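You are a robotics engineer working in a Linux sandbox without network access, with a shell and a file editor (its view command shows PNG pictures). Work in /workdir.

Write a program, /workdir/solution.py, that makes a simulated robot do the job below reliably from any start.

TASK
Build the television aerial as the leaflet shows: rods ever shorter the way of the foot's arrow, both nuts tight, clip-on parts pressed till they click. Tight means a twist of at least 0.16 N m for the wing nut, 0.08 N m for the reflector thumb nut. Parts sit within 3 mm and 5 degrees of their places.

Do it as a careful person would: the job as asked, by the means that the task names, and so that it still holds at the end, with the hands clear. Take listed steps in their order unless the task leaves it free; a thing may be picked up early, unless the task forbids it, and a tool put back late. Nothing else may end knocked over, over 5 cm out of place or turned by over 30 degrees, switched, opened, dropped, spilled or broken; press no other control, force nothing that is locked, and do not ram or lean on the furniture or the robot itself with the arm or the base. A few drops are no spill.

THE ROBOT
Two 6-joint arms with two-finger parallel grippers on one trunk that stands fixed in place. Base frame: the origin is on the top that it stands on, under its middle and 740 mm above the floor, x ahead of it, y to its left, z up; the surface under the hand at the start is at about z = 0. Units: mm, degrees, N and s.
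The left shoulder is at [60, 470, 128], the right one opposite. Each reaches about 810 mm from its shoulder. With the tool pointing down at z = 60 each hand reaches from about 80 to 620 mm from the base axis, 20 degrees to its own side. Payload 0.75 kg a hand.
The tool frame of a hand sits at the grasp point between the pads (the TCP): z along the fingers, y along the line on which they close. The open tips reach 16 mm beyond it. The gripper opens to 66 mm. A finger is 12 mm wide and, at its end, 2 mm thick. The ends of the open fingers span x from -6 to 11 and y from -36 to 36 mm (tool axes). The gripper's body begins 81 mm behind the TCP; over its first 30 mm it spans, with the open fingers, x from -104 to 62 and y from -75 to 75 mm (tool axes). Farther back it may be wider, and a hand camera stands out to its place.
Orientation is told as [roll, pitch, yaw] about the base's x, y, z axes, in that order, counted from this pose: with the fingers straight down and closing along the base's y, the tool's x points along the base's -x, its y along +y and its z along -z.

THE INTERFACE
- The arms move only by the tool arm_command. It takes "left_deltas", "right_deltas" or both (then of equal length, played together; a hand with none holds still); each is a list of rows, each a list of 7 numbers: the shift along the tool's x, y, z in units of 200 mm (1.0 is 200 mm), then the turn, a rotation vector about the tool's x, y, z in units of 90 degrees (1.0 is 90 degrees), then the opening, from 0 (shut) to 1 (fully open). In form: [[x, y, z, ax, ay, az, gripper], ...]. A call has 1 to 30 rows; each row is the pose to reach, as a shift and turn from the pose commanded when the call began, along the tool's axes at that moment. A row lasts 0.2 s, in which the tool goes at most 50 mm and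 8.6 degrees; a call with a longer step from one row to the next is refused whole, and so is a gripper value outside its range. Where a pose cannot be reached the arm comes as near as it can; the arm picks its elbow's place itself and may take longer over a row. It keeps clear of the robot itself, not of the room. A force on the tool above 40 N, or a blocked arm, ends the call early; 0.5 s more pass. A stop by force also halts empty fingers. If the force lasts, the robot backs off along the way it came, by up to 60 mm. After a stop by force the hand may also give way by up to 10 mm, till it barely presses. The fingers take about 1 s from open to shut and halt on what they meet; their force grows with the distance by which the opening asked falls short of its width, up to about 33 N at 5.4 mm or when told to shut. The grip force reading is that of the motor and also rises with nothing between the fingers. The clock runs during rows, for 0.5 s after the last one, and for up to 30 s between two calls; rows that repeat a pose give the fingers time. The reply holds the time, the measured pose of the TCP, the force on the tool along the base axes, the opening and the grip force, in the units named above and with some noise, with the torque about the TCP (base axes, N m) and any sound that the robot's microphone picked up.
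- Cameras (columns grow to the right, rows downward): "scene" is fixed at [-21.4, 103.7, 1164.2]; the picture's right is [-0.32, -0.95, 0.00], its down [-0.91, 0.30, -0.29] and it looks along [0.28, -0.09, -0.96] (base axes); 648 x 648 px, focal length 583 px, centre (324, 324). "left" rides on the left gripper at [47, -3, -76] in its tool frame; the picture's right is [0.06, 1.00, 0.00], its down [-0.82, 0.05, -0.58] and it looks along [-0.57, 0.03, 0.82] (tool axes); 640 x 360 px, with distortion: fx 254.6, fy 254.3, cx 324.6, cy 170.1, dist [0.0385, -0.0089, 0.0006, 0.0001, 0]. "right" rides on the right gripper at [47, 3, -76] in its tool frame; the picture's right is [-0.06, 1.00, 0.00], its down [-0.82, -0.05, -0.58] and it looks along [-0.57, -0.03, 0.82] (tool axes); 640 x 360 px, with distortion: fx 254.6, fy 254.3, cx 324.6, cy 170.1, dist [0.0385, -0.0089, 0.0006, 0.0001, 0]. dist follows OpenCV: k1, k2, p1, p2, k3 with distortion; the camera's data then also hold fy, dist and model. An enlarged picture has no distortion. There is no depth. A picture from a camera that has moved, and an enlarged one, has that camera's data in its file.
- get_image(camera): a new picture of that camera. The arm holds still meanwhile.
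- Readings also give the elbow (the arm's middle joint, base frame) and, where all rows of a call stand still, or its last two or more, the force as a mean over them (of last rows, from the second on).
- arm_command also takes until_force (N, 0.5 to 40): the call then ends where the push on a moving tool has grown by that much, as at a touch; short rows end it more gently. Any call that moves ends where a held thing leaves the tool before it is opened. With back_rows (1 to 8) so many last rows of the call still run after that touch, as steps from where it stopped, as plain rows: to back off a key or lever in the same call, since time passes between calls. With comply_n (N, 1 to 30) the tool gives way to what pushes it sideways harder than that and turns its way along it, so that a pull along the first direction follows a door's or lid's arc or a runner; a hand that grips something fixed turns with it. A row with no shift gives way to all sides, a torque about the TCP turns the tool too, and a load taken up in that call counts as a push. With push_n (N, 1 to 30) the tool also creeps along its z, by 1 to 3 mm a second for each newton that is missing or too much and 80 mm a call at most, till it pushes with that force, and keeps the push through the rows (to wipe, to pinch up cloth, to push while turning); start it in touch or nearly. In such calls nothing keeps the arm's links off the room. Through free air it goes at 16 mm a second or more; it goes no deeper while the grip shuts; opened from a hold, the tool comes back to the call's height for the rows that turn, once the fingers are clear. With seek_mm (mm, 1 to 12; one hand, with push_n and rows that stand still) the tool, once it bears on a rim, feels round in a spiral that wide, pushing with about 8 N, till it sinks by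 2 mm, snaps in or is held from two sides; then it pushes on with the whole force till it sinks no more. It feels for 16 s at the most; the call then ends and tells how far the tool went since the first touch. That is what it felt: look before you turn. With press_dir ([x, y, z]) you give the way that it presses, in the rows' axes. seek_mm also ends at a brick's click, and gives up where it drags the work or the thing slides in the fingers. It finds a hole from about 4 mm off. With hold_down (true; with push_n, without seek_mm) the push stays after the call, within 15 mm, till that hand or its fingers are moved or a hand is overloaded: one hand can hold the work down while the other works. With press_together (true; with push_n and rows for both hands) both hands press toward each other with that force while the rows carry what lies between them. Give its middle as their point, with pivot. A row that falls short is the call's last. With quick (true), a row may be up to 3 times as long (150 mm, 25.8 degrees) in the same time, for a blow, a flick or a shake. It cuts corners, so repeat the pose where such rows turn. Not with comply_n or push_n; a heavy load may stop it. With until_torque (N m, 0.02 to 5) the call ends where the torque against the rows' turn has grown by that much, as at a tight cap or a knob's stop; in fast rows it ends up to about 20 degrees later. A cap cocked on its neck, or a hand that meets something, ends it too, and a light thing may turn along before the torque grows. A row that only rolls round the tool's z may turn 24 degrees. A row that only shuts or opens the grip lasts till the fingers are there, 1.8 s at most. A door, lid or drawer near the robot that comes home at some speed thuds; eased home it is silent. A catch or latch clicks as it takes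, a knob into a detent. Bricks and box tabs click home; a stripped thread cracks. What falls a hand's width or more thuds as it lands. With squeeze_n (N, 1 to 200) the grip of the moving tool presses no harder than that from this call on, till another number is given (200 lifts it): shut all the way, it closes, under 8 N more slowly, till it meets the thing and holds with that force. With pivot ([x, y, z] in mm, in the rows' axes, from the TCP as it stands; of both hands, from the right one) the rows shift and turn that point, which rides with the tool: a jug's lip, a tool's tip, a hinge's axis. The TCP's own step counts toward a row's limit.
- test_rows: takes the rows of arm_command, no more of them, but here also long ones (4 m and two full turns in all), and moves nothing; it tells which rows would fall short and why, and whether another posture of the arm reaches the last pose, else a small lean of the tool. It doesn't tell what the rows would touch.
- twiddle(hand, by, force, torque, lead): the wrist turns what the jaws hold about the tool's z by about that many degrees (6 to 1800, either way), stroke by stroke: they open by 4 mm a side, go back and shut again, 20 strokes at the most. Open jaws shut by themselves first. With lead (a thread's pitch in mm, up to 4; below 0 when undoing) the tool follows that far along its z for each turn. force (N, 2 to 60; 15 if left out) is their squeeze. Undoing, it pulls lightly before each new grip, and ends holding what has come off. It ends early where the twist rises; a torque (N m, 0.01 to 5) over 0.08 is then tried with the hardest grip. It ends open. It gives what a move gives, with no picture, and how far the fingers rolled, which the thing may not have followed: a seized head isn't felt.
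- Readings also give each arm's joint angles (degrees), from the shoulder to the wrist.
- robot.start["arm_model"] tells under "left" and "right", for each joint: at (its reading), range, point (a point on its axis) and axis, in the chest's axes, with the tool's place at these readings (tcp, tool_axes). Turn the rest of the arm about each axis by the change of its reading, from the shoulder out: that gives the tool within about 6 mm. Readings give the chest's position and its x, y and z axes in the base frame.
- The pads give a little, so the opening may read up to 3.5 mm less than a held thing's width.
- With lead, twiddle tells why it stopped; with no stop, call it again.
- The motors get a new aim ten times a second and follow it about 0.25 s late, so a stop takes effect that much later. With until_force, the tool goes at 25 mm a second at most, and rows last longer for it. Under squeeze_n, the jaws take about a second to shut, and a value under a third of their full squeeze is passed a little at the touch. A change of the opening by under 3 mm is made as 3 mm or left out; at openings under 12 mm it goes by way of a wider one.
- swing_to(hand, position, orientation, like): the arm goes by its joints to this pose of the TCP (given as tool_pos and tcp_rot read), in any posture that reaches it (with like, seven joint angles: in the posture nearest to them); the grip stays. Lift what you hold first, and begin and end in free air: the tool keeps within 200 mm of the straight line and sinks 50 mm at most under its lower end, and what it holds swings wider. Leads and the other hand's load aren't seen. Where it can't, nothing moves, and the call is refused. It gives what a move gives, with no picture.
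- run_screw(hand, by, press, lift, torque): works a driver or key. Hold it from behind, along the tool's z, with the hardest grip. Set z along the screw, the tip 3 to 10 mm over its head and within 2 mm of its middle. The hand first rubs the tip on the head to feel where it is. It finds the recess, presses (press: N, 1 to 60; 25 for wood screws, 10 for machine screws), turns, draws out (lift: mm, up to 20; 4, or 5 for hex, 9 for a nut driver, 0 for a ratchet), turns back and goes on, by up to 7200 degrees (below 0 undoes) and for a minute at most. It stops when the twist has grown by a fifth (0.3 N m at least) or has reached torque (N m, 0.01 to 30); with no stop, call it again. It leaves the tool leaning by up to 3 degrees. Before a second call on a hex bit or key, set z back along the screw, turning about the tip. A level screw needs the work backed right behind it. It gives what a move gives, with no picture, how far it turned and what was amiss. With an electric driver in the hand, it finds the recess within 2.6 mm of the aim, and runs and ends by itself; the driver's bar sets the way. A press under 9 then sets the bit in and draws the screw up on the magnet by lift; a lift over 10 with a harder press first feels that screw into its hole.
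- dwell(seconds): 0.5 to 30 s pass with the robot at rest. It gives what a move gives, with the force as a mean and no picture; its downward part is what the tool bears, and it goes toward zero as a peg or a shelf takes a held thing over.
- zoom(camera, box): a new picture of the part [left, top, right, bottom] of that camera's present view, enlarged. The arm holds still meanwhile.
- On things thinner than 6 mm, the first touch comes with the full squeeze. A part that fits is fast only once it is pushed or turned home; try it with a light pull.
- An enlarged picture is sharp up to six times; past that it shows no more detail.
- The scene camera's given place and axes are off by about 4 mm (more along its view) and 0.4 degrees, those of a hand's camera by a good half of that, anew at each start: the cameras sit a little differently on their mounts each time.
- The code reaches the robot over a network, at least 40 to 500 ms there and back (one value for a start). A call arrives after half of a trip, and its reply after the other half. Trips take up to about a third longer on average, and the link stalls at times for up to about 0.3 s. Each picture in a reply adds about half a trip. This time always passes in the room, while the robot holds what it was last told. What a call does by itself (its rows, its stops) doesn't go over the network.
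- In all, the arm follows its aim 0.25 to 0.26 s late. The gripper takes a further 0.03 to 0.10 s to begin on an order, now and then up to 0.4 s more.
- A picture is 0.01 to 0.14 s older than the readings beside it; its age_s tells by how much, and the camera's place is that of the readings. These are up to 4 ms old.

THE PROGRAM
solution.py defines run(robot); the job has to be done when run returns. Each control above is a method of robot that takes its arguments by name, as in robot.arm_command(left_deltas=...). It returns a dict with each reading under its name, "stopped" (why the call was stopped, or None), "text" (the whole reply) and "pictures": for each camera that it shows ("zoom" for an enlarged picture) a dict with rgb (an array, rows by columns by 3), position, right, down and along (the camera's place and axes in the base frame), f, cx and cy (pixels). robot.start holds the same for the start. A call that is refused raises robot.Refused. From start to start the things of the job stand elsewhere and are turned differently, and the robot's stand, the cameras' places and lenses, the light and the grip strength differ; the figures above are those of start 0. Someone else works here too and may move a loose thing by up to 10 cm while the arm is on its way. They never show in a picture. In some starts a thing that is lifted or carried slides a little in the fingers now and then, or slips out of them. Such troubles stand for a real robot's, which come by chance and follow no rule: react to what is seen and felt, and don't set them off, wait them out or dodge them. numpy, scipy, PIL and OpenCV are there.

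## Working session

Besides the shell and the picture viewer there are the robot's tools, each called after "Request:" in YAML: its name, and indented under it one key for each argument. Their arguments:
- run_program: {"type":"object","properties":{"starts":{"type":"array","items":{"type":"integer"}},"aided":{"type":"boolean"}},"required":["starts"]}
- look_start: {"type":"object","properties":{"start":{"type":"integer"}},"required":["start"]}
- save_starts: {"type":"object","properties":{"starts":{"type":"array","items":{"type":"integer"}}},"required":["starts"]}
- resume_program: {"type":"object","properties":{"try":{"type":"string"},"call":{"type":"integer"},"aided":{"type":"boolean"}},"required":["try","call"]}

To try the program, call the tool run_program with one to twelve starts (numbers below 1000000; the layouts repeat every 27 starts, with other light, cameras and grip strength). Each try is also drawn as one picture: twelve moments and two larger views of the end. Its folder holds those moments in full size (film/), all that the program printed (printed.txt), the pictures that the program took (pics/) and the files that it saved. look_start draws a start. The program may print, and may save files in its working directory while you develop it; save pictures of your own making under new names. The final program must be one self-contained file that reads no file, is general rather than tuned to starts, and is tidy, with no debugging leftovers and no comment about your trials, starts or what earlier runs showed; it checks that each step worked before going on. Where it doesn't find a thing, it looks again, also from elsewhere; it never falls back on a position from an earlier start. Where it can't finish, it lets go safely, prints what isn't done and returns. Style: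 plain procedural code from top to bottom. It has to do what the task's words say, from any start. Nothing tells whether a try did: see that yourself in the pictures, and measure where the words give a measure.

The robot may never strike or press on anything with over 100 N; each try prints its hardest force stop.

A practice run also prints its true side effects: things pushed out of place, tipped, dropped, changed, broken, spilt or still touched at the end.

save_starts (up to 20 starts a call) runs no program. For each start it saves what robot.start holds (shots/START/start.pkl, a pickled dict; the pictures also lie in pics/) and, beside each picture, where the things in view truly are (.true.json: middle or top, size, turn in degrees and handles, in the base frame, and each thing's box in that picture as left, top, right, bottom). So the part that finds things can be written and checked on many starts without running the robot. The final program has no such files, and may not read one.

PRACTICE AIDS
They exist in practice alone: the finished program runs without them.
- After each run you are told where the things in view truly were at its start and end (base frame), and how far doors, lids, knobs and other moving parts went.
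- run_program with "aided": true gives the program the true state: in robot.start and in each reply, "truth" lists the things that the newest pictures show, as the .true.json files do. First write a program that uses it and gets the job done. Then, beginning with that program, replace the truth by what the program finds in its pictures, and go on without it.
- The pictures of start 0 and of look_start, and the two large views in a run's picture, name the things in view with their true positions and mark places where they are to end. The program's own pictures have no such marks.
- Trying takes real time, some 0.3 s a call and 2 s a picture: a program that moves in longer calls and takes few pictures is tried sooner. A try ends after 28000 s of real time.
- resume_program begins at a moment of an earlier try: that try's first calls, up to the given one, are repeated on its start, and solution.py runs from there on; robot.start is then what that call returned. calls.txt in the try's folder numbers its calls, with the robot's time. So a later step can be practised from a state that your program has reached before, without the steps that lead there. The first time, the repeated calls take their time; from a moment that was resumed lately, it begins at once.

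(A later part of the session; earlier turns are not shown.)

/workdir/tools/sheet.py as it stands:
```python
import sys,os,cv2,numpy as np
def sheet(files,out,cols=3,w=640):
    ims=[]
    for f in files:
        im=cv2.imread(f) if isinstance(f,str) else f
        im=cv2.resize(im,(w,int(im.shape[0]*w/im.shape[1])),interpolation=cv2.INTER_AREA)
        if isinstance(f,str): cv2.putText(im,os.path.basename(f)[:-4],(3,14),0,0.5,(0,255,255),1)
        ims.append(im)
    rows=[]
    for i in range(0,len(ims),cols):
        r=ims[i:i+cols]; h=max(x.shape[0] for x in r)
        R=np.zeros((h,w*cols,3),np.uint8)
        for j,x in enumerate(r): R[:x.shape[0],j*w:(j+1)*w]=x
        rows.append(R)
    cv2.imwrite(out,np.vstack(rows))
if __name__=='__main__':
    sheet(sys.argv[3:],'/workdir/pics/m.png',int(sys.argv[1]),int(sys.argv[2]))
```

```bash
cd /workdir && cat src/89_fasten* src/90_job*
```

```text
# ---------------------------------------------------------------- pressing home and screwing down

CLICKING = ("mast", "dipole", "lid", "cap", *RODS)
NUTS = {"wing nut": 0.8, "thumb nut": 0.7}   # the pitch of each one's thread
# For turning a nut or pushing on a part: how high over its place the fingertips start, and how far apart they are.
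TOUCHES = {"wing nut": (3.5, 46), "thumb nut": (6.5, 23), "mast": (101, 24), "boom": (4, 56), "dipole": (12, SHUT),
           "lid": (8, 26), "cap": (23, SHUT), **{colour: (18, SHUT) for colour in RODS}}


def bearing(hand, newtons):
    """What to add to the joints' command so that the fingertips bear straight down with that force."""
    poses = pose_for(hand, ARM[hand]["q"] + np.vstack([np.zeros(6), np.eye(6)]))
    heights = poses[:, 2] @ np.r_[PAD, 1]
    return newtons * (heights[0] - heights[1:]) * np.degrees(np.degrees(0.001)) / STIFFNESS


def clicks_due(name):
    """How many clicks are still to come in this step: its part's own, and one for each part that has popped off."""
    return (name in CLICKING) + RIG["heard"].count("pop") - RIG["heard"].count("snap")


def press(hand, name):
    """Bears down ever harder till there is a click, and eases off to a light touch, lest the part be pulled off again.

    With the part in the fingers it stops short of the force limit, and of pushing them down along the part."""
    arm, due, top = ARM[hand], clicks_due(name), pad_point(hand)[2]
    touching = command_for(hand, arm["q"], np.tanh(30 * bearing(hand, 1)))
    for newtons in range(6, 31 if arm["held"] else 39, 4):
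        if clicks_due(name) < due or arm["held"] and (np.linalg.norm(arm["force"]) > 29 or top - pad_point(hand)[2] > 8):
            break
        play(hand, [touching + bearing(hand, newtons + rise) for rise in (-2, 0, 0)])
    arm["goal"] = arm["q"]
    play(hand, list(np.linspace(arm["sent"], touching, 4)[1:]))


def swivelled(hand, q, degrees, point):
    """The posture with the hand rolled clockwise, in which the wrist keeps a point of the tool where it is at q."""
    rolled = q + np.eye(6)[5] * SIDE[hand] * degrees
    at = pose_for(hand, np.vstack([q, rolled, rolled + np.eye(6)[3:5]]))[:, :3] @ np.r_[point, 1]
    rolled[3:5] += np.linalg.lstsq((at[2:] - at[1]).T, at[0] - at[1])[0]
    return rolled


def swivel(hand, degrees, point, newtons=0):
    """Rolls the hand about a point between its pads, bearing down meanwhile; shoulder and elbow stay as they are."""
    arm = ARM[hand]
    postures = [swivelled(hand, arm["goal"], angle, point) for angle in np.linspace(0, degrees, int(abs(degrees) / 16) + 2)[1:]]
    ahead, arm["goal"] = arm["sent"] - arm["goal"], postures[-1]
    commands = [q + ahead + bearing(hand, newtons) for q in postures]
    play(hand, commands + ([postures[-1] + ahead] if newtons else []), quick=True)


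def touching_poses(name, stroke):
    """Hands and poses of the tool over a fitted part's place from which it can roll through the stroke, the best first."""
    height, opening = TOUCHES[name]
    place, obstacles, any_way = place_of(name), standing(name) + fixtures(), name in ROUND or opening == SHUT
    wings = np.degrees(rotvec(inv(place) @ WORLD[name]["T"])[2]) if name in NUTS else 90
    yaws = range(0, 360, 15) if any_way else wings + np.array([0, 180, -12, 12, 168, 192])
    holds = pose(height * EZ) @ leaning(range(4, 25 if any_way else 9, 4), yaws)
    rolls = pose(PAD) @ joint_turn(2, np.linspace(0, stroke, 7)) @ pose(-PAD)
    strokes = holds[:, None] @ rolls
    slant = np.degrees(np.arccos(-holds[:, 2, 2])) + 100 * np.abs(strokes[:, :, 2, 1]).max(1)
    options = []
    for hand in HANDS:
        qs = joints_for(hand, place @ strokes)
        room = np.minimum(joint_room(qs).min(1), joint_room(joints_for(hand, drawn_back(place @ holds))))
        costs = slant + np.maximum(12 - room, 0) + np.linalg.norm(pad_point(hand) - place[:3, 3]) / 15
        reached = (room > 0.5) & (np.abs(qs[:, -1, 5] - qs[:, 0, 5]) < stroke + 30)
        options += [(costs[i], hand, i) for i in np.flatnonzero(reached)]
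    for _, hand, i in sorted(options):
        if all(hand_fits(hand, place @ T, opening, obstacles, 1.0, 3) for T in strokes[i, [0, 6, 3, 1, 5, 2, 4]]):
            yield hand, holds[i]


def reach_part(name, stroke):
    """Brings a hand's fingertips round a nut or over a part, while the other hand watches. Gives that hand, or None."""
    height, opening = TOUCHES[name]
    for hand, hold in itertools.islice(touching_poses(name, stroke), 8):
        set_fingers(hand, min(max(opening, 23), ARM[hand]["opening"]))
        if try_travel(hand, drawn_back(place_of(name) @ hold), 100):
            aim, tool = apply(place_of(name), height * EZ), place_of(name) @ hold
            set_fingers(hand, max(opening, 23))
            ARM[hand]["among"] = opening
            coming = finger_bodies(tool, FULL_WIDTH) + [body_at(tool, TURNING_PALM)]
            station(OTHER[hand], aim, [WORLD[name], WORLD[STEPS[name][0]]], coming)
            observe(close_views(aim), search=4)
            set_fingers(hand, opening)
            settle(hand, place_of(name) @ hold, (2, 2, 1.5) if name in NUTS else (1.3, 1.3, 3))
            return hand
    return None


def seat_height(name):
    return WORLD[name]["seat"][2, 3] - STEPS[name][1][2]


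def turn_nut(name, degrees, stroke, pace, squeeze, firm):
    """Turns a nut stroke by stroke, by so many degrees or till the twist has been firm in two grips out of three.

    Gives the twist in N m that it has borne in two of the last grips."""
    hand, point, angle, peaks = reach_part(name, stroke), PAD - 4 * EZ, 0, [0, 0, 0]
    if hand is None:
        raise Trouble(f"no hand can turn the {name}")
    arm, body, opening = ARM[hand], WORLD[name], TOUCHES[name][1]
    while degrees > 0 and np.median(peaks[-3:]) < firm:
        set_fingers(hand, opening, squeeze_n=200)
        if angle > stroke - 24:
            swivel(hand, -angle, point)
            angle = 0
        if np.abs(settle(hand, pose_for(hand, arm["goal"]), (2.5, 2.5, 1.7))).max() > 2.8:
            break
        set_fingers(hand, 0, squeeze_n=squeeze)
        peaks.append(0)
        while angle < stroke and peaks[-1] < firm and 8 < arm["width"] < 19:
            step = min(pace if peaks[-2] < firm else 12, stroke - angle)
            swivel(hand, step, point, 4 * (seat_height(name) > STEPS[name][3] - 3))
            angle, degrees, peaks[-1] = angle + step, degrees - step, max(peaks[-1], -arm["torque"] @ arm["T"][:3, 2])
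            height = max(seat_height(name) - NUTS[name] * step / 360, 0)
            body["seat"] = pose(STEPS[name][1] + height * EZ, body["seat"][:3, :3] @ rot(EZ, -step))
        if not 8 < arm["width"] < 19:
            break
    let_go(hand, opening)
    return sorted(peaks[-6:])[-2]


def best_start(name, views, starts, mm, degrees):
    """Fits a part that is on the aerial from each of these poses on, and keeps the one that the views bear out best."""
    body, results = WORLD[name], []
    for start in starts:
        body["T"] = start
        fit(views, [body], [body], [tie(None, body, mm, degrees)], WORLD.values(), rounds=(10, 6, 4), most=120)
        results.append(dict(body))
    body.update(max(results, key=lambda result: result["support"] * min(result["seen"] / 60, 1)))


def measure_seat(name, astray):
    """Measures how a part that has been put on stands to its place; one that may be astray is sought further round it."""
    body, parent = WORLD[name], WORLD[STEPS[name][0]]
    views = close_views(apply(place_of(name), STEPS[name][3] * EZ))
    body["T"] = parent["T"] @ body["seat"]
    observe(views, name, search=4)
    seated, yaws = parent["T"] @ pose(STEPS[name][1], body["seat"][:3, :3]), range(0, 180, 15) if name == "wing nut" else [0]
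    starts = [body["T"]] + [seated @ pose(height * EZ, rot(EZ, yaw)) for yaw in yaws for height in (0, 2.5, 5)]
    best_start(name, views, starts, 1.2, (2, 2, 8))
    if astray and body["support"] < 0.7:
        tilt = min(12, 400 / body["shape"]["radius"])
        starts = [body["T"]] + [seated @ pose((x, 0, 1)) for x in range(-36, 37, 2)]
        starts += [seated @ pose(DICE.uniform(0, STEPS[name][3] + 2) * EZ) @ small_pose(
            DICE.normal(size=6) * [3, 3, 0, tilt, tilt, 60 if name == "wing nut" else tilt]) for _ in range(60)]
        best_start(name, views, starts, 6, 15)
    body["seat"] = inv(parent["T"]) @ body["T"]
    observe(views, name)
    body["seat"] = inv(parent["T"]) @ body["T"]
    return inv(place_of(name)) @ like_before(name, body["T"], place_of(name))


def look_again_at(name):
    for hand in HANDS:
        station(hand, apply(place_of(name), STEPS[name][3] * EZ), [WORLD[name], WORLD[STEPS[name][0]]])
    return measure_seat(name, True)


def found_on_aerial(name):
    """Looks for a lost part round its place on the aerial."""
    if STEPS[name][0] not in FITTED:
        return False
    WORLD[name] = body_at(place_of(name), SHAPES[name], seat=pose(STEPS[name][1]))
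    FITTED.append(name)
    try:
        look_again_at(name)
    finally:
        FITTED.remove(name)
        body = WORLD.pop(name)
    points = apply(body["T"], body["shape"]["probes"])
    if body["support"] > 0.6 and all(depth_outside(SHAPES[n], apply(inv(WORLD[n]["T"]), points)).min() > -2 for n in FITTED):
        WORLD[name] = body
    return name in WORLD


def sits_well(name, error, highest):
    return (WORLD[name]["support"] > 0.55 and np.hypot(*error[:2, 3]) < 2.4 and error[2, 3] < highest
            and not askew(name, error, 2 if STEPS[name][2] < 180 else 3))


def check_seat(name, highest):
    """Gives how high a part sits over its place. If that is too high, or it is askew or gone, it counts as loose again."""
    body, seat = WORLD[name], WORLD[name]["seat"]
    error = measure_seat(name, False)
    if not sits_well(name, error, highest):
        body["seat"] = seat
        take_stock()
        error = look_again_at(name)
    if sits_well(name, error, highest):
        return error[2, 3]
    FITTED.remove(name)
    if body["support"] <= 0.55:
        WORLD[name] = body_at(laid_down(body["T"], body["shape"], middle(body) + EZ), body["shape"])
    raise Trouble(f"the {name} does not sit in its place")


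def tighten(name):
    """The thumb nut is run down in long, light strokes that lean past the reflector, and then made tight in short ones."""
    entry, height = STEPS[name][3], seat_height(name)
    if name == "wing nut":
        tight = turn_nut(name, 3600, 180, 45, 200, 0.36) > 0.3
    else:
        if height > 0.7:
            turn_nut(name, 360 * (height + 0.3) / NUTS[name], 80, 80, 12, np.inf)
            height = check_seat(name, entry + 1)
        tight = height < 1.0 and turn_nut(name, 360, 32, 16, 200, 0.2) > 0.145
    if check_seat(name, entry + 1) > 1.0 or not tight:
        raise Trouble(f"the {name} is not tight")


def press_home(name):
    """While a click is due, pushes from above on the step's part, and then on those that may have popped off."""
    for part in [name, name] + FITTED[-2::-1] * ("pop" in RIG["heard"]):
        if clicks_due(name) > 0 and part in TOUCHES and part not in NUTS and (hand := reach_part(part, 0)):
            move(hand, shifted(pose_for(hand, ARM[hand]["goal"]), -8 * EZ), 1.5, free=False)
            press(hand, name)
            let_go(hand, TOUCHES[part][1])
            set_fingers(hand, max(TOUCHES[part][1], 23))
    if name in CLICKING and RIG["heard"].rfind("snap") <= RIG["heard"].rfind("pop"):
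        FITTED.remove(name)
        raise Trouble(f"the {name} does not click")


def fit_part(name):
    """Fetches the part, puts it into its place and checks that it sits there."""
    stop = fetch(name, True)
    hand, entry = stop["hold"]["hand"], STEPS[name][3]
    turn = round(np.degrees(rotvec(inv(place_of(name)) @ stop["T"])[2]) / 30) * 30
    forget_trim(hand)
    travel(hand, beside_place(hand, turn))
    check_grip(hand)
    watch(hand, turn)
    lower_into_place(hand, turn, entry - 0.75 if name in NUTS else 2.8 if name in RODS else 4.0)
    if name in CLICKING and name not in SOFT:
        press(hand, name)
    height = offset(name, turn)[2, 3] if name in NUTS else 0
    seat = pose(STEPS[name][1] + height * EZ, rot(EZ, turn if name in ("boom", "wing nut") else 0))
    FITTED.append(name)
    WORLD[name].update(seat=seat, group="aerial")
    let_go(hand, stop["opening"])
    check_seat(name, entry + 1 if name in NUTS else 4.0 if name in CLICKING else 2.0)


# ---------------------------------------------------------------- the job

def attempt(what, step, *arguments):
    """Tells whether the step has worked; if not, prints why."""
    try:
        step(*arguments)
    except Exception as trouble:
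        print(f"{what}: {trouble}")
        return False
    return True


def set_down_here(hand):
    """The last resort: lowers what is held till it stands on something, and lets go."""
    arm = ARM[hand]
    if arm["held"]:
        body = WORLD[arm["held"]]
        things, drop = standing() + fixtures(), 0.0
        while drop < lowest(body) and clearance([body_at(shifted(body["T"], -drop * EZ), body["shape"])], things, 1) >= 1:
            drop += 2
        attempt("setting down", farthest_move, hand, -drop * EZ, 3.0)
        let_go(hand, arm["width"] + 10)


def empty_hands():
    for hand in HANDS:
        if not any(attempt("putting back", empty_hand, hand) for _ in range(3)):
            attempt("letting go", set_down_here, hand)


def do_step(name, tries):
    """One step of the leaflet; after a try that has not worked, it begins with a look at the whole bench."""
    if tries:
        take_stock()
    else:
        RIG["heard"] = ""
    if name not in FITTED:
        for other in shut_in_by(name) if tries < 3 else ():
            put_aside(other)
        fit_part(name)
    if name in NUTS:
        tighten(name)
    press_home(name)


def build():
    """Goes through the leaflet's steps, each till it has worked. Gives the parts that are not done."""
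    to_do = list(STEPS)
    while to_do:
        for tries in range(12):
            if attempt(to_do[0], do_step, to_do[0], tries):
                break
            empty_hands()
        else:
            break
        to_do.pop(0)
    return to_do


def prepare():
    WORLD.clear()
    survey()
    search(list(STEPS))


def run(robot):
    connect(robot)
    to_do = build() if any(attempt("survey", prepare) for _ in range(3)) else list(STEPS)
    for hand in HANDS:
        attempt("going to rest", rest, hand)
    print("Not done: " + ", ".join(to_do) if to_do else "The aerial is built.")
```

```bash
cd /workdir && cat tools/replay.py tools/ed.py tools/mk.sh tools/lg.sh; cat exp/harness.py exp/x1.py exp/x2.py
```

```text
from dev import *
def load_ck(path):
    d = pickle.load(open(path, "rb"))
    WORLD.clear(); WORLD.update({k: dict(v, shape=SHAPES[k]) for k, v in d["world"].items()})
    for h in HANDS: ARM[h].clear(); ARM[h].update(d["arm"][h])
    SCENE.update(d["scene"]); LIGHT.update(d["light"]); REJECTED[:] = d["rejected"]; FITTED[:] = d["fitted"]
def load_pic(f):
    j=json.load(open(f[:-4]+'.json')); j['rgb']=cv2.imread(f)[...,::-1]; return j
COL={'mast':(0,255,255),'foot':(0,255,0),'boom':(255,0,255)}
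def big(view,box,k,bodies=None,gamma=0.55):
    x0,y0,x1,y1=box
    im=(255*(np.clip(view['image'][y0:y1,x0:x1,::-1],0,255)/255.)**gamma).astype(np.uint8)
    im=cv2.resize(im,None,fx=k,fy=k,interpolation=cv2.INTER_CUBIC)
    for n,b in WORLD.items():
        if bodies is not None and n not in bodies or not shows(view,b): continue
        for u,v in outline(view,b,list(WORLD.values()),3000)[1]:
            cv2.circle(im,(int((u-x0+.5)*k),int((v-y0+.5)*k)),1,COL.get(n,(0,0,255)),-1)
    return im

ZS={}
def pic_of(run,call):
    """the picture taken by this call"""
    if run not in ZS: ZS[run]=[n for n,(name,r) in sorted(replies(run).items()) if name in('zoom','get_image') and r is not None]
    zs=ZS[run]
    fs=sorted((f for f in glob.glob(f'/workdir/runs/{run}/pics/*.png') if not os.path.basename(f).startswith('000_')),key=lambda f:int(os.path.basename(f).split('_')[0]))
    assert len(zs)==len(fs),(len(zs),len(fs))
    return load_pic(fs[zs.index(call)])

from tape import tape, replies
def load_state(d):
    WORLD.clear(); WORLD.update({k: dict(v, shape=SHAPES[k]) for k, v in d["world"].items()})
    for h in HANDS: ARM[h].clear(); ARM[h].update(d["arm"][h])
    SCENE.update(d["scene"]); LIGHT.update(d["light"]); REJECTED[:] = d["rejected"]; FITTED[:] = d["fitted"]; POOR_EYES[:] = d["poor"]; SHUNNED.update(d["shunned"])
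def at_enter(run,n,fn):
    t=[t for t in tape(run) if t[0]=='enter' and t[1]<=n and t[2]==fn][-1]; load_state(t[4]); return t[3]
def at_observe(run,n,k=0):
    ts=[t for t in tape(run) if t[0]=='observe' and t[1]==n]; t=ts[k]; load_state(t[5]); cams={}; views=[]
    for call,c in t[2]:
        cam=cams.setdefault(c['hand'],dict(c)); views.append(dict(make_view(pic_of(run,call),cam),blind=blind_spots(cam)))
    return views,t[3],t[4]
import dev
def no_guard(): dev.guard_allows=lambda *a: True
import os
def _p(f): return f if os.path.exists(f) else f'/workdir/src/{f}.py'
def sub(f,a,b,n=1):
    f=_p(f); s=open(f).read(); assert a in s,(f,a); open(f,'w').write(s.replace(a,b) if n==0 else s.replace(a,b,n))
def cut(f,a,b,new):
    f=_p(f); s=open(f).read(); i=s.index(a); j=s.index(b,i) if b else len(s); open(f,'w').write(s[:i]+new+s[j:])
#!/bin/bash
# mk.sh args...: mock runs on two cores
cd /workdir; rm -f /tmp/mock/out_*; printf '%s\n' "$@" | xargs -P 2 -I{} sh -c 'python tools/mock.py {} > /tmp/mock/out_{} 2>&1'; for a in "$@"; do cut -c1-330 /tmp/mock/out_$a; done
#!/bin/bash
# lg.sh run from [to]: compact log
awk -v a=${2:-0} -v b=${3:-999999} '{ if (match($0,/^\[[0-9]+\]/)) n=substr($0,2,RLENGTH-2)+0; if (n>=a && n<=b) print }' /workdir/runs/$1/log.txt | grep -v "${X:-test_rows}" | grep -v "! [a-z_]* {.stops so far" | sed -E 's/(board|leaflet|tray):[0-9.x]+ //g; s/ +/ /g' | cut -c1-${W:-170}


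# ================= development harness (not part of the final program)
import pickle, time, traceback, os, json, sys, functools
np.set_printoptions(precision=2, suppress=True, linewidth=200)
DEV = {"n": 0, "pic": 0}
LOG = open("log.txt", "w", buffering=1)
def log(*a): print(f"[{DEV['n']}]", *a, file=LOG)
TAPE = open("tape.pkl", "wb")
def keep(x): pickle.dump(x, TAPE); TAPE.flush()
def state():
    return dict(n=DEV["n"], world={k: {a: b for a, b in v.items() if a != "shape"} for k, v in WORLD.items()}, arm=ARM, scene={"T": SCENE["T"]},
                light=LIGHT, rejected=REJECTED, fitted=FITTED, heard=RIG['heard'], poor=POOR_EYES, shunned=SHUNNED)
_zoom, _make_view = zoom, make_view
def zoom(camera, box): r = _zoom(camera, box); r["call"] = DEV["n"]; return r
def make_view(picture, camera): return dict(_make_view(picture, camera), call=picture.get("call"))
class Proxy:
    def __init__(s, robot): s.r = robot; s.start = robot.start; s.Refused = robot.Refused
    def __getattr__(s, name):
        def call(**k):
            DEV["n"] += 1
            try: r = getattr(s.r, name)(**k)
            except s.Refused as x: keep(("reply", DEV["n"], name, None)); log("   ! refused", name, str(x)[:150]); raise
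            keep(("reply", DEV["n"], name, {a: b for a, b in r.items() if a not in ("pictures", "text")}))
            if name not in ("zoom", "get_image"):
                extra = {a: b for a, b in r.items() if not a.startswith(("left_", "right_", "chest", "left joints", "right joints", "every")) and a not in ("text", "pictures", "clock", "truth") and b}
                if extra: log("   !", name, str(extra)[:90 if name == "test_rows" else 600])
                DEV["text"] = r["text"]
            return r
        return call
def checkpoint(label):
    pickle.dump(dict(state(), scene=SCENE), open(f"ck_{label}.pkl".replace(" ", "_"), "wb"))
    log("checkpoint", label)
def restore(path, robot):
    d = pickle.load(open(path, "rb")); RIG["robot"] = robot
    WORLD.clear(); WORLD.update({k: dict(v, shape=SHAPES[k]) for k, v in d["world"].items()})
    for h in HANDS: ARM[h].clear(); ARM[h].update({"among": None, "hold": None, **d["arm"][h]})
    SCENE.update(d["scene"]); LIGHT.update(d["light"]); REJECTED[:] = d["rejected"]; FITTED[:] = d["fitted"]; DEV["n"] = d["n"]; RIG["heard"] = d.get("heard", ""); POOR_EYES[:] = d.get("poor", [])
def drawn(view, bodies):
    im = (255 * (np.clip(view["image"][..., ::-1], 0, 255) / 255.) ** 0.7).astype(np.uint8).copy()
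    for b in bodies:
        if shows(view, b):
            for u, v in np.round(outline(view, b, list(WORLD.values()), 1200)[1]).astype(int): im[v, u] = (255, 0, 255)
    return im
def brief(v):
    if isinstance(v, np.ndarray) and v.shape == (4, 4): return f"T{v[:3,3].round(1)}"
    if isinstance(v, dict) and "last" in v: return f"leg({brief(v['from'])} -> {brief(v['to'])} last {v['last']})"
    if isinstance(v, dict) and "opening" in v:
        T = v["T"] @ v["hold"]["T"]
        return f"{v['hold']['hand']} w{v['hold']['width']}/{v['opening']:.0f} at {v['T'][:3,3].round()} lean {np.degrees(np.arccos(-T[2,2])):.0f} up {v['T'][2,2]:.1f} out {v['out'][2]:.0f} q{joint_room(joints_for(v['hold']['hand'], T)):.0f}"
    if isinstance(v, dict): return "{..}"
    if isinstance(v, (list, tuple)) and len(v) and isinstance(v[0], (dict, np.ndarray)): return f"[{len(v)}]"
    return str(np.round(v, 2) if isinstance(v, (float, np.ndarray)) else v)
def traced(name):
    f = globals()[name]
    def g(*a, **k):
        if name == "search" and not in_doubt(a[0]): return
        if name in ("inspect", "search", "plan", "take_stock", "reach_part", "do_step"): keep(("enter", DEV["n"], name, a, state()))
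        log(">", name, *map(brief, [in_doubt(a[0])] if name == "search" else a), *(f"{x}={brief(y)}" for x, y in k.items()))
        try: r = f(*a, **k)
        except Trouble as e: log("<", name, "TROUBLE", e); raise
        if r is not None: log("<", name, brief(r))
        return r
    globals()[name] = g
_observe = observe
def observe(views, loose=None, search=0.0):
    for b in WORLD.values(): b["seen"] = 0
    old = {k: b["T"] for k, b in WORLD.items()}; tools = {h: ARM[h]["T"] for h in HANDS}; grips = {h: ARM[h].get("grip") for h in HANDS}
    keep(("observe", DEV["n"], [(v.get("call"), {a: v["camera"][a] for a in ("T", "hand", "q")}) for v in views], loose, search, state()))
    DEV["tried"] = []; weakest = _observe(views, loose, search)
    hands = sorted({v["camera"]["hand"] for v in views})
    log("  observe", f"Q{weakest:.2f}", "/".join(DEV["tried"]) if len(DEV["tried"]) > 1 else "", " ".join(f"{h} d{ARM[h]['T'][:3,3]-tools[h][:3,3]}/{gap(tools[h],ARM[h]['T'])[1]:.1f}" for h in hands),
        " ".join(f"{k}:{b['support']:.2f}x{b['seen']}" for k, b in WORLD.items() if b["seen"] and (k == loose or k in FITTED and len(hands) == 2 or any(k == ARM[h]["held"] for h in hands))),
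        f"moved {middle(WORLD[loose])-apply(old[loose],SHAPES[loose]['centre'])}/{gap(old[loose],WORLD[loose]['T'])[1]:.1f}" if loose else "")
    for h in hands:
        if ARM[h]["held"]:
            n = ARM[h]["held"]; e = ARM[h]["grip"] @ ARM[h]["hold"]["T"]
            log("     grip", apply(e, PAD) - PAD, np.degrees(rotvec(e)), "width", ARM[h]["width"])
    ims = [cv2.resize(drawn(v, WORLD.values()), (640, 358)) for v in views][:4]
    ims += [ims[0] * 0] * (len(ims) % 2)
    cv2.imwrite(f"o{DEV['n']:04d}.jpg", np.vstack([np.hstack(ims[i:i + 2]) for i in range(0, len(ims), 2)]))
    return weakest
_supports = supports
def supports(*a): r = _supports(*a); DEV["tried"].append(f"{100 * min(r):.0f}"); return r
_settle = settle
def settle(hand, T, within, free=True):
    n = DEV["n"]; r = _settle(hand, T, within, free)
    if DEV["n"] > n: log("  settle", DEV["n"] - n, "calls, miss", r, f"{gap(T, ARM[hand]['T'])[1]:.1f} bias", ARM[hand]["bias"], "F", ARM[hand]["force"])
    return r
_recognise = recognise
def recognise(views, name, *a, **k):
    r = _recognise(views, name, *a, **k)
    if r and k.get("also"): log("  recognise", name, {x: round(float(r[x]), 2) for x in ("score", "support", "colour", "shown")}, "off", np.round(gap(r["T"], k["also"][0]), 1))
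    return r
_offset = offset
def offset(name, turn):
    r = _offset(name, turn); log("  offset", name, r[:3, 3], np.degrees(rotvec(r))); return r
def finish():
    checkpoint("end")
    log("cpu", round(time.process_time())); print("calls", DEV["n"], "cpu", round(time.process_time()))
for _n in "inspect search plan shove shoving_pose pick_up put_down put_aside take_stock let_go lower_into_place press turn_nut reach_part do_step explored_route found_on_aerial".split(): traced(_n)
_travel_to_any = travel_to_any
def travel_to_any(hand, poses):
    r = _travel_to_any(hand, poses)
    if not r: log("  NOWHERE", sys._getframe(1).f_code.co_name, hand)
    return r
_measure_seat = measure_seat
def measure_seat(name, astray):
    r = _measure_seat(name, astray); log("  SEAT", name, astray, r[:3, 3], np.degrees(rotvec(r)), f"{WORLD[name]['support']:.2f}"); return r
_follow_aerial = follow_aerial
def follow_aerial(view):
    T = WORLD["foot"]["T"]; _follow_aerial(view); log("  AERIAL moved", np.round(gap(T, WORLD["foot"]["T"]), 1), f"{WORLD['foot']['matched']:.2f}")
_play = play
def play(hand, commands, **options):
    _play(hand, commands, **options)
    who = sys._getframe(1).f_code.co_name; a = ARM[hand]
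    if who == "press": log("    press F", a["force"], "z", pad_point(hand).round(1), "w", a["width"])
    if who == "swivel" and a["opening"] == 0: DEV.setdefault("tw", []).append(f"{-a['torque'] @ a['T'][:3, 2]:.2f}"); DEV["w"] = a["width"]
    if who == "swivel" and a["opening"] > 0 and len(DEV.get("tw", [])) > 17: log("    twist", *DEV.pop("tw"), "pad", pad_point(hand).round(1), DEV["w"])
_let_go = let_go
def let_go(hand, opening):
    if DEV.get("tw"): log("    twist", *DEV.pop("tw"), "pad", pad_point(hand).round(1))
    _let_go(hand, opening)
def attempt(what, step, *arguments):
    try:
        step(*arguments)
    except Exception as trouble:
        log("FAILED", what, trouble); print(f"[{DEV['n']}] {what}: {trouble}")
        if not isinstance(trouble, Trouble): traceback.print_exc(limit=-2); traceback.print_exc(file=LOG)
        DEV["fails"] = DEV.get("fails", 0) + 1; checkpoint(f"fail{DEV['fails']}")
        if DEV["fails"] > DEV.get("most", 9): raise KeyboardInterrupt
        return False
    if step in (do_step, prepare) and not (what == 'survey' and len(FITTED) > 1): checkpoint(what); DEV.setdefault("done", []).append(what)
    if what == DEV.get("last"): raise KeyboardInterrupt
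    return True
_run = run
def run(robot):
    global connect, prepare, do_step
    if os.path.exists("/workdir/resume.txt"):
        connect = lambda robot: restore(open("/workdir/resume.txt").read().strip(), robot)
        prepare = lambda: empty_hands()
        step = do_step
        do_step = lambda name, tries: None if name in FITTED and not (name in NUTS and name == FITTED[-1] and (tries or DEV.get("retighten"))) else step(name, tries)
    try: _run(Proxy(robot))
    except KeyboardInterrupt: print("given up after", FITTED[-1])
    finish()
DEV["most"] = 2
DEV["laps"] = 1; DEV["job"] = True; DEV["wild"] = 0.15
```

```bash
cd /workdir && cat src/50_arm*
```

```text
# ---------------------------------------------------------------- moving the arms
# Poses are true ones in the room; joint angles are as the motors read them.

RIG = {"heard": "", "searches": 0}
DICE = np.random.default_rng(0)
FULL_WIDTH, SHUT = 66.0, 4.0   # the opening of the fingers at its widest, and for pushing
PAD = np.array([3.0, 0.0, 16.0])   # the middle of the fingers' ends, in the tool's frame
REST = np.array([-8.0, -42.0, 122.0, 0.0, 95.0, 0.0])
STIFFNESS = np.array([43.0, 265.0, 227.0, 10.0, 37.0, 10.4])  # N m per radian
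MODEL_SPREAD = np.array([3.0] * 6 + [0.5] * 3 + [12, 12, 2, 0.2, 0.2, 0.4] + [2, 2, 2, 0.3, 0.3, 0.3])


class Trouble(Exception):
    """A step has not worked."""


def small_pose(six):
    return pose(six[:3], cv2.Rodrigues(np.radians(six[3:]))[0])


def joint_errors(model, q):
    """What the joints truly stand at beyond their readings: a fixed part, and a droop under the arm's weight."""
    upper, fore = np.sin(np.radians(q[..., 1] + 11)), np.sin(np.radians(q[..., 1] + q[..., 2]))
    tool, none = np.sin(np.radians(q[..., 1] + q[..., 2] + q[..., 4])), np.zeros_like(upper)
    droop = [none, model[6] * (0.6 * upper + 0.4 * fore), model[7] * fore, none, model[8] * tool, none]
    return model[:6] + np.stack(droop, -1)


def modelled_pose(hand, q, model):
    return small_pose(model[9:15]) @ links(hand, q + joint_errors(model, q))[-1] @ small_pose(model[15:])


def pose_for(hand, q):
    return ARM[hand]["trim"] @ modelled_pose(hand, q, ARM[hand]["model"])


def joints_for(hand, T):
    model = ARM[hand]["model"]
    q = posture(hand, inv(ARM[hand]["trim"] @ small_pose(model[9:15])) @ T @ inv(small_pose(model[15:])))
    return q - joint_errors(model, q - joint_errors(model, q))


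def update_pose(hand):
    arm = ARM[hand]
    arm["T"] = pose_for(hand, arm["q"])
    if arm["held"]:
        WORLD[arm["held"]]["T"] = arm["T"] @ arm["grip"]


def forget_trim(hand):
    """Drops the correction that the camera has given to the hand's pose: it holds only near where it was measured."""
    ARM[hand]["trim"] = np.eye(4)
    update_pose(hand)


def take_readings(reply):
    RIG["heard"] += str(reply.get("heard", ""))
    for hand, arm in ARM.items():
        arm["q"] = posture(hand, tool_pose(reply[hand + "_tool_pos"], reply[hand + "_tcp_rot"]))
        arm["width"] = reply[hand + "_grip_width"]
        arm["force"] = np.array(reply.get(hand + "_mean force", reply[hand + "_wrist_force"]))
        arm["torque"] = np.array(reply[hand + "_ft_torque"])
        update_pose(hand)
    return reply


def connect(robot):
    RIG["robot"] = robot
    for arm in ARM.values():
        arm.update(model=np.zeros(len(MODEL_SPREAD)),   # the errors of its joints, its stand and its tool
                   samples=[],                          # the measured camera poses that the model is fitted to
                   trim=np.eye(4),                      # what the camera has last added to the modelled pose
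                   bias=np.zeros(6),                    # how far the joints come to rest beyond their command
                   held=None, hold=None,                # the part in the fingers, and the way it was to be held
                   among=None,                          # the fingers' opening while they are down among things
                   opening=FULL_WIDTH)
    take_readings(robot.start)
    for hand, arm in ARM.items():
        lose_command(hand)
        arm["mount"] = inv(arm["T"]) @ camera_pose(robot.start["pictures"][hand])
    RIG["arms at start"] = arm_bodies("left") + arm_bodies("right") + fixtures()


def command_for(hand, q, way=0):
    """The command at which the joints come to rest at q, after turning this way (-1, 0 or 1 each) against friction."""
    reach = np.sin(np.radians(q[1] + 11))
    sag = np.array([0, 0.58 + 0.9 * reach, 0.37, 0, 0.05, 0])
    sticking = np.array([0.17, 0.46 + 0.58 * reach, 0.37, 0.16, 0.16, 0.17])
    return q - sag - ARM[hand]["bias"] + sticking * way


def lose_command(hand):
    """After a stop or a feeling move, the arm's command is only known to be near where the arm stands."""
    arm = ARM[hand]
    arm.update(goal=arm["q"], sent=command_for(hand, arm["q"]), known=False)


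def row_for(start, T, opening):
    step = inv(start) @ T
    return [*(step[:3, 3] / 200), *(rotvec(step) / (np.pi / 2)), opening / FULL_WIDTH]


def play(hand, commands, **options):
    """Sends joint commands as rows of tool poses, with rows in between where a step is too long."""
    arm = ARM[hand]
    while len(commands):
        start, rows = links(hand, arm["sent"])[-1], []
        q, T = arm["sent"], start
        while len(commands) and len(rows) < 30 and gap(start, T)[1] < 150:
            mm, degrees = gap(T, links(hand, commands[0])[-1])
            only_roll = np.allclose(q[:5], commands[0][:5])
            parts = int(max(mm / 40, degrees / (22 if only_roll or options.get("quick") else 7.5))) + 1
            q = q + (commands[0] - q) / parts
            commands = commands[1:] if parts == 1 else commands
            T = links(hand, q)[-1]
            rows.append(row_for(start, T, arm["opening"]))
        reply = take_readings(RIG["robot"].arm_command(**{hand + "_deltas": rows}, **options))
        arm["sent"] = q
        cause = reply["stopped"] or next((reply[key] for key in reply if "out of reach" in key), None)
        if cause:
            lose_command(hand)
            raise Trouble(f"the {hand} arm was stopped: {cause}")


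def leading(hand, postures):
    """Commands that take the joints through the postures, each a little ahead by what friction holds back."""
    turned, way, commands = ARM[hand]["q"], np.zeros(6), []
    for q in postures:
        moved = np.abs(q - turned) > (0.06, 0.15, 0.15, 0.1, 0.12, 0.1)
        way, turned = np.where(moved, np.sign(q - turned), way), np.where(moved, q, turned)
        commands.append(command_for(hand, q, way))
    return commands


def follow(hand, postures, free=True):
    """Goes through the postures and eases off at the end, so that the joints do not creep on."""
    arm, commands = ARM[hand], leading(hand, postures)
    arm["goal"] = postures[-1]
    play(hand, commands + commands[-1:] * 2 + [command_for(hand, postures[-1])])
    miss = arm["q"] - postures[-1]
    if free and arm["known"]:
        arm["bias"] = arm["bias"] + 0.1 * np.clip(miss, -0.4, 0.4)
    elif free:
        arm["sent"] = arm["sent"] + 0.6 * np.clip(miss, -1.5, 1.5)


def line_postures(hand, start, end, pace):
    mm, degrees = gap(start, end)
    count = int(max(mm, 4 * degrees) / pace) + 1
    return list(joints_for(hand, np.array([between(start, end, (i + 1) / count) for i in range(count)])))


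def move(hand, T, pace=8.0, free=True):
    """Goes to T in a straight line, at pace mm a row; free tells that nothing is touched there."""
    postures = line_postures(hand, pose_for(hand, ARM[hand]["goal"]), T, pace)
    if joint_room(np.array(postures)).min() < -4:
        raise Trouble(f"the {hand} arm does not reach that far")
    follow(hand, postures, free)


def settle(hand, T, within, free=True):
    """Goes to T, and again while the fingertips miss it by more than so many mm along the tool's axes."""
    for tries in range(6):
        miss = apply(inv(T) @ ARM[hand]["T"], PAD) - PAD
        if tries == 5 or np.all(np.abs(miss) < within) and gap(T, ARM[hand]["T"])[1] < 2.5:
            return miss
        if tries == 2:
            regain_command(hand)
        move(hand, T, 3.0, free)


def set_fingers(hand, width, **options):
    arm, width = ARM[hand], float(np.clip(width, 0, FULL_WIDTH))
    if width != arm["opening"] or width > arm["width"] + 5:
        arm["opening"] = width
        play(hand, [arm["sent"]] * 2, **options)


def regain_command(hand):
    """Tells the arm anew which pose to hold, since commands that build on each other drift."""
    arm = ARM[hand]
    q = command_for(hand, arm["q"])
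    T = links(hand, q)[-1]
    try:
        reply = take_readings(RIG["robot"].swing_to(hand=hand, position=T[:3, 3].tolist(), like=np.insert(q, 2, 0).tolist(),
                                                    orientation=tool_angles(T).tolist()))
    except RIG["robot"].Refused:
        return
    arm.update(goal=arm["q"], sent=q, known=not reply["stopped"])


def from_robot(T, enough):
    """How far a hand at T is from the trunk and the arms' bases, told up to enough."""
    return clearance(finger_bodies(T, 30) + [body_at(T, PALM)], robot_stands(), enough)


def guard_allows(hand, T, back):
    """Near the robot's own body, asks whether the arm would go to T, coming along its fingers from so far back."""
    if from_robot(T, 90) >= 90:
        return True
    ends = [command_for(hand, joints_for(hand, T @ pose(-mm * EZ))) for mm in (back, -8)]
    postures = np.vstack([np.linspace(ARM[hand]["sent"], raised(hand, ends[0], 110, -50), 11), ends])
    poses = links(hand, postures)[-1]
    rows = np.array([row_for(poses[0], T, 30) for T in poses[1:]])
    for before, row in zip(rows, rows[1:]):
        row[3:6] = min(row[3:6], row[3:6] - 4 * unit(row[3:6]), key=lambda turn: np.linalg.norm(turn - before[3:6]))
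    try:
        short = RIG["robot"].test_rows(**{hand + "_deltas": rows.tolist()}).get(hand + " hand would fall short", "")
    except RIG["robot"].Refused:
        return False
    return "other arm" in short or not any(row in short.split("(")[0] for row in ("11", "12"))


def joint_line(hand, a, b, spacing):
    """Postures from a to b, so close that no part of the hand or its load goes further than spacing."""
    arm = ARM[hand]
    lever = max(110, WORLD[arm["held"]]["shape"]["radius"]) if arm["held"] else 110
    poses = links(hand, np.linspace(a, b, 5))[-1]
    length = sum(mm + lever * np.radians(degrees) for mm, degrees in map(gap, poses, poses[1:]))
    return np.linspace(a, b, int(length / spacing) + 2)[1:]


def arm_at(hand, q):
    """The fingers, the palm and the two links of the arm in this posture, and then what it holds."""
    arm, T = ARM[hand], pose_for(hand, q)
    load = [body_at(T @ arm["grip"], SHAPES[arm["held"]])] if arm["held"] else []
    return finger_bodies(T, arm["width"]) + [body_at(T, PALM)] + link_bodies(hand, q) + load


def others_arm(hand):
    return arm_at(OTHER[hand], ARM[OTHER[hand]]["q"])


def posture_is_free(hand, q, room):
    """Whether the arm and its load keep so far from all things, and twice as far from the other arm."""
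    obstacles, mine = standing() + fixtures(), arm_at(hand, q)
    load = mine[5:]
    return (keeps_clear(hand, q, mine[2]["T"], ARM[hand]["width"], obstacles, room, room)
            and clearance(mine, others_arm(hand), 2 * room) >= 2 * room
            and (not load or lowest(load[0]) >= room and clearance(load, obstacles + mine[3:5], room) >= room))


def route_is_free(hand, route, ends, margin):
    """Whether the arm keeps the margin all the way; near the ends (poses of the tool) less will do."""
    qs = np.vstack([joint_line(hand, a, b, 14) for a, b in zip(route, route[1:])])
    poses = pose_for(hand, qs)
    for i in np.argsort(np.arange(1, len(qs) + 1) * 0.618 % 1):
        from_end = min(mm + 2 * degrees for mm, degrees in (gap(poses[i], end) for end in ends))
        if from_end > 3 and not posture_is_free(hand, qs[i], min(margin, 0.5 + 0.2 * from_end)):
            return False
    return True


def raised(hand, q, rise, inward):
    """The posture with the wrist higher and nearer to the shoulder, and the tool as level as it was."""
    T = links(hand, q)[-1]
    toward = unit((SHOULDER[hand] - T[:3, 3]) * [1, 1, 0])
    return np.clip(posture(hand, shifted(T, rise * EZ + inward * toward)), JOINT_RANGE[:, 0] + 1, JOINT_RANGE[:, 1] - 1)


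def explored_route(hand, start, end, tries):
    """Grows a tree of free moves from either end, till the two can be joined."""
    trees, ends = ([[start]], [[end]]), pose_for(hand, np.array([start, end]))
    weights = np.array([1, 1, 1, 0.5, 0.5, 0.35])
    for _ in range(tries):
        aim = start + DICE.random(6) * (end - start) + DICE.normal(size=6) * 22 / weights
        aim, ways = np.clip(aim, JOINT_RANGE[:, 0] + 1, JOINT_RANGE[:, 1] - 1), []
        for tree in trees:
            way = min(tree, key=lambda way: np.linalg.norm((aim - way[-1]) * weights))
            step = aim - way[-1]
            q = way[-1] + step * min(1, DICE.uniform(5, 35) / np.linalg.norm(step * weights))
            if route_is_free(hand, [way[-1], q], ends, 8):
                tree.append(way + [q])
            ways.append(tree[-1] if tree[-1][-1] is q else way)
        if route_is_free(hand, [ways[0][-1], ways[1][-1]], ends, 8):
            return ways[0] + ways[1][::-1]
    return None


def find_route(hand, start, end, apart, tries):
    """Postures that lead from start to end: by the shortest of some plain detours, or else by exploring."""
    if (joint_room(end) <= 0 or clearance(arm_at(hand, end), others_arm(hand), apart) < apart
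            or not posture_is_free(hand, end, 0.5)):
        return None
    detours = [(0, 0), (50, 0), (100, 30), (160, 70), (60, 100), (220, 140), (140, 200), (120, -70)]
    ups, downs = ([[raised(hand, q, *detour)] if any(detour) else [] for detour in detours] for q in (start, end))
    routes = [[start] + a + b + [end] for a, b in itertools.product(ups, downs)]
    routes += [[start] + a + [np.r_[a[0][:5], end[5]]] + b + [end] for a, b in zip(ups[1:], downs[1:])]
    routes += [[start] + a + [np.r_[b[0][:5], start[5]]] + b + [end] for a, b in zip(ups[1:], downs[1:])]
    routes.sort(key=lambda route: np.abs(np.diff(route, axis=0))[:, :3].sum())
    ends = pose_for(hand, np.array([start, end]))
    free = (route for margin in (22, 10) for route in routes if route_is_free(hand, route, ends, margin))
    return next(free, None) or explored_route(hand, start, end, tries)


def try_travel(hand, T, tries=0, ask_for_way=True):
    """Takes the hand through free air to T; the other arm makes way if it has to. Tells whether there is a way."""
    arm, other = ARM[hand], OTHER[hand]
    end = joints_for(hand, T)
    if arm["known"] and np.abs(end - arm["goal"]).max() < 0.5:
        return True
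    if np.linalg.norm(T[:3, 3] - arm["T"][:3, 3]) > 100:
        forget_trim(hand)
        end = joints_for(hand, T)
    may_ask = ask_for_way and not ARM[other]["held"] and not ARM[other]["among"] and not resting(other)
    route = may_ask and find_route(hand, arm["goal"], end, 50, 0)
    if not route and may_ask:
        try_travel(other, rest_pose(other), tries, False)
    route = route or find_route(hand, arm["goal"], end, 18, tries)
    if not route:
        return False
    regain_command(hand)
    postures = []
    for a, b in zip(route, route[1:]):
        shares = np.linspace(0, 1, len(joint_line(hand, a, b, 24 if arm["held"] else 32)) + 3)[1:]
        postures += [a + (b - a) * (0.5 - 0.5 * np.cos(np.pi * t)) for t in shares]
    follow(hand, postures)
    if np.abs(arm["q"] - end).max() > 4:
        lose_command(hand)
        raise Trouble(f"the {hand} arm has not arrived")
    return True


def travel(hand, T):
    if not try_travel(hand, T, 400):
        raise Trouble(f"the {hand} arm has no free way")


def travel_to_any(hand, poses):
    """Takes the hand to the first of the poses to which there is a way, and opens it there. Tells whether there is one."""
    first, again = itertools.tee(itertools.islice((T for T in poses if guard_allows(hand, T, 0)), 6))
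    arrived = any(try_travel(hand, T) for T in first) or any(try_travel(hand, T, 150) for T in itertools.islice(again, 2))
    if arrived:
        set_fingers(hand, FULL_WIDTH)
    return arrived


def rest_pose(hand):
    return modelled_pose(hand, REST, ARM[hand]["model"])


def resting(hand):
    return np.abs(ARM[hand]["goal"] - REST).max() < 3


def rest(hand):
    if not resting(hand):
        travel(hand, rest_pose(hand))
```

```bash
cd /workdir && W=200 tools/lg.sh 059_start313 790 900 | head -70; cat tools/dev.py
```

```text
[793] NOWHERE go_and_look right
[814] > inspect wing nut
[819] observe Q0.95 right d[0.52 1.43 2.49]/0.7 wing nut:0.95x452 moved [ 1.6 -0.23 3.66]/4.9
[819] recognise wing nut {'score': 1.21, 'support': 0.99, 'colour': 0.8, 'shown': 1.0} off [1.2 2.7]
[819] observe Q0.95 right d[-0.01 0.02 -0.05]/0.0 wing nut:0.95x510 moved [1.51 1.39 4.33]/0.1
[819] < inspect True
[820] > plan wing nut True
[823] < plan leg(right w35.5/48 at [ 250. -461. 11.] lean 16 up 0.1 out 40 q22 -> right w35.5/48 at [110. 150. 0.] lean 50 up 1.0 out 40 q18 last False)
[823] > pick_up wing nut right w35.5/48 at [ 250. -461. 11.] lean 16 up 0.1 out 40 q22
[827] observe Q0.90 right d[-0.1 0.73 1.83]/1.0 wing nut:0.90x532 moved [-0.93 -0.45 -1.87]/2.6
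[829] settle 1 calls, miss [-0.69 0.37 -1.28] 0.2 bias [-0.01 0.03 0.02 -0.05 -0.04 -0.01] F [ 1. -1.3 -1.3]
[835] settle 6 calls, miss [ 0.06 0.92 -3.08] 0.4 bias [-0.01 0.03 0.02 -0.05 -0.04 -0.01] F [ 0.3 0.3 10.5]
[835] < pick_up TROUBLE the fingers do not get to the wing nut
[835] < do_step TROUBLE the fingers do not get to the wing nut
[835] FAILED wing nut the fingers do not get to the wing nut
[835] checkpoint fail101
[835] > let_go right 52.4
[837] > do_step wing nut 1
[837] > take_stock
[847] AERIAL moved [1.6 0.1] 0.33
[847] > inspect wing nut
[853] observe Q0.95 right d[0.79 1.21 3.42]/0.7 wing nut:0.95x452 moved [1.4 0.03 2.65]/2.5
[853] recognise wing nut {'score': 1.24, 'support': 0.99, 'colour': 0.8, 'shown': 1.0} off [2.4 2.8]
[853] observe Q0.96 right d[-0.21 0.06 -0.4 ]/0.1 wing nut:0.96x452 moved [1.32 1.3 4.07]/0.2
[853] < inspect True
[854] > plan wing nut True
[857] < plan leg(right w35.5/48 at [ 250. -461. 11.] lean 33 up 0.1 out 40 q30 -> right w35.5/48 at [110. 150. 0.] lean 40 up 1.0 out 40 q18 last False)
[857] > pick_up wing nut right w35.5/48 at [ 250. -461. 11.] lean 33 up 0.1 out 40 q30
[861] observe Q0.84 right d[0.05 0.29 1.67]/0.8 wing nut:0.84x608 moved [-1.08 -0.01 -3.35]/2.1
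[861] < pick_up TROUBLE there is no room for the fingers at the wing nut
[861] < do_step TROUBLE there is no room for the fingers at the wing nut
[861] FAILED wing nut there is no room for the fingers at the wing nut
[861] checkpoint fail102
[861] > do_step wing nut 2
[861] > take_stock
[869] AERIAL moved [0. 0.] 0.34
[869] > inspect wing nut
[874] observe Q0.96 right d[0.79 0.95 3.43]/0.7 wing nut:0.96x452 moved [1.24 0.07 3.67]/2.2
[874] recognise wing nut {'score': 1.21, 'support': 0.99, 'colour': 0.8, 'shown': 1.0} off [1.7 3.3]
[874] observe Q0.95 right d[-0.02 -0.01 -0.06]/0.0 wing nut:0.95x510 moved [1.88 1.68 5.34]/0.2
[874] < inspect True
[875] > plan wing nut True
[878] < plan leg(right w35.5/48 at [ 250. -461. 12.] lean 36 up 0.1 out 40 q29 -> right w35.5/48 at [110. 150. 0.] lean 40 up 1.0 out 40 q18 last False)
[878] > pick_up wing nut right w35.5/48 at [ 250. -461. 12.] lean 36 up 0.1 out 40 q29
[882] observe Q0.87 right d[-1.06 0.02 -0.49]/0.3 wing nut:0.87x610 moved [-2.16 0.12 -5.13]/2.2
[882] < pick_up TROUBLE there is no room for the fingers at the wing nut
[882] < do_step TROUBLE there is no room for the fingers at the wing nut
[882] FAILED wing nut there is no room for the fingers at the wing nut
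[882] checkpoint fail103
[882] > do_step wing nut 3
[882] > take_stock
[890] AERIAL moved [0. 0.] 0.37
[890] > inspect wing nut
[895] observe Q0.94 right d[0.81 1.09 3.2 ]/0.7 wing nut:0.94x372 moved [ 2.05 -0.45 4.54]/3.0
[895] recognise wing nut {'score': 1.21, 'support': 0.99, 'colour': 0.8, 'shown': 1.0} off [1.8 1.9]
[895] observe Q0.96 right d[ 0.08 -0.09 0.18]/0.1 wing nut:0.96x510 moved [1.96 1.67 5.37]/0.2
[895] < inspect True
[896] > plan wing nut True
[899] < plan leg(right w35.5/48 at [ 250. -461. 12.] lean 28 up 0.1 out 40 q29 -> right w35.5/48 at [110. 150. 0.] lean 50 up 1.0 out 40 q22 last False)
[899] > pick_up wing nut right w35.5/48 at [ 250. -461. 12.] lean 28 up 0.1 out 40 q29
import sys,os,json,pickle,glob,time
sys.path.insert(0,'/workdir/tools')
from sheet import sheet
DIMS=json.load(open('/workdir/dims.json')) if os.path.exists('/workdir/dims.json') else {}
USED={}
def P(name,v):
    v=DIMS.get(name,v); USED[name]=v; return v
for _f in sorted(glob.glob('/workdir/src/*.py')): exec(compile(open(_f).read(),_f,'exec'))
np.set_printoptions(precision=2,suppress=True,linewidth=200)
def draw(view,bodies,others=(),gamma=0.7,most=1500):
    im=(255*(np.clip(view['image'][...,::-1],0,255)/255.)**gamma).astype(np.uint8).copy()
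    for b in bodies:
        i,px,n,d=outline(view,b,list(bodies)+list(others),most)
        for u,v in np.round(px).astype(int): im[v,u]=(255,0,255)
    return im
```

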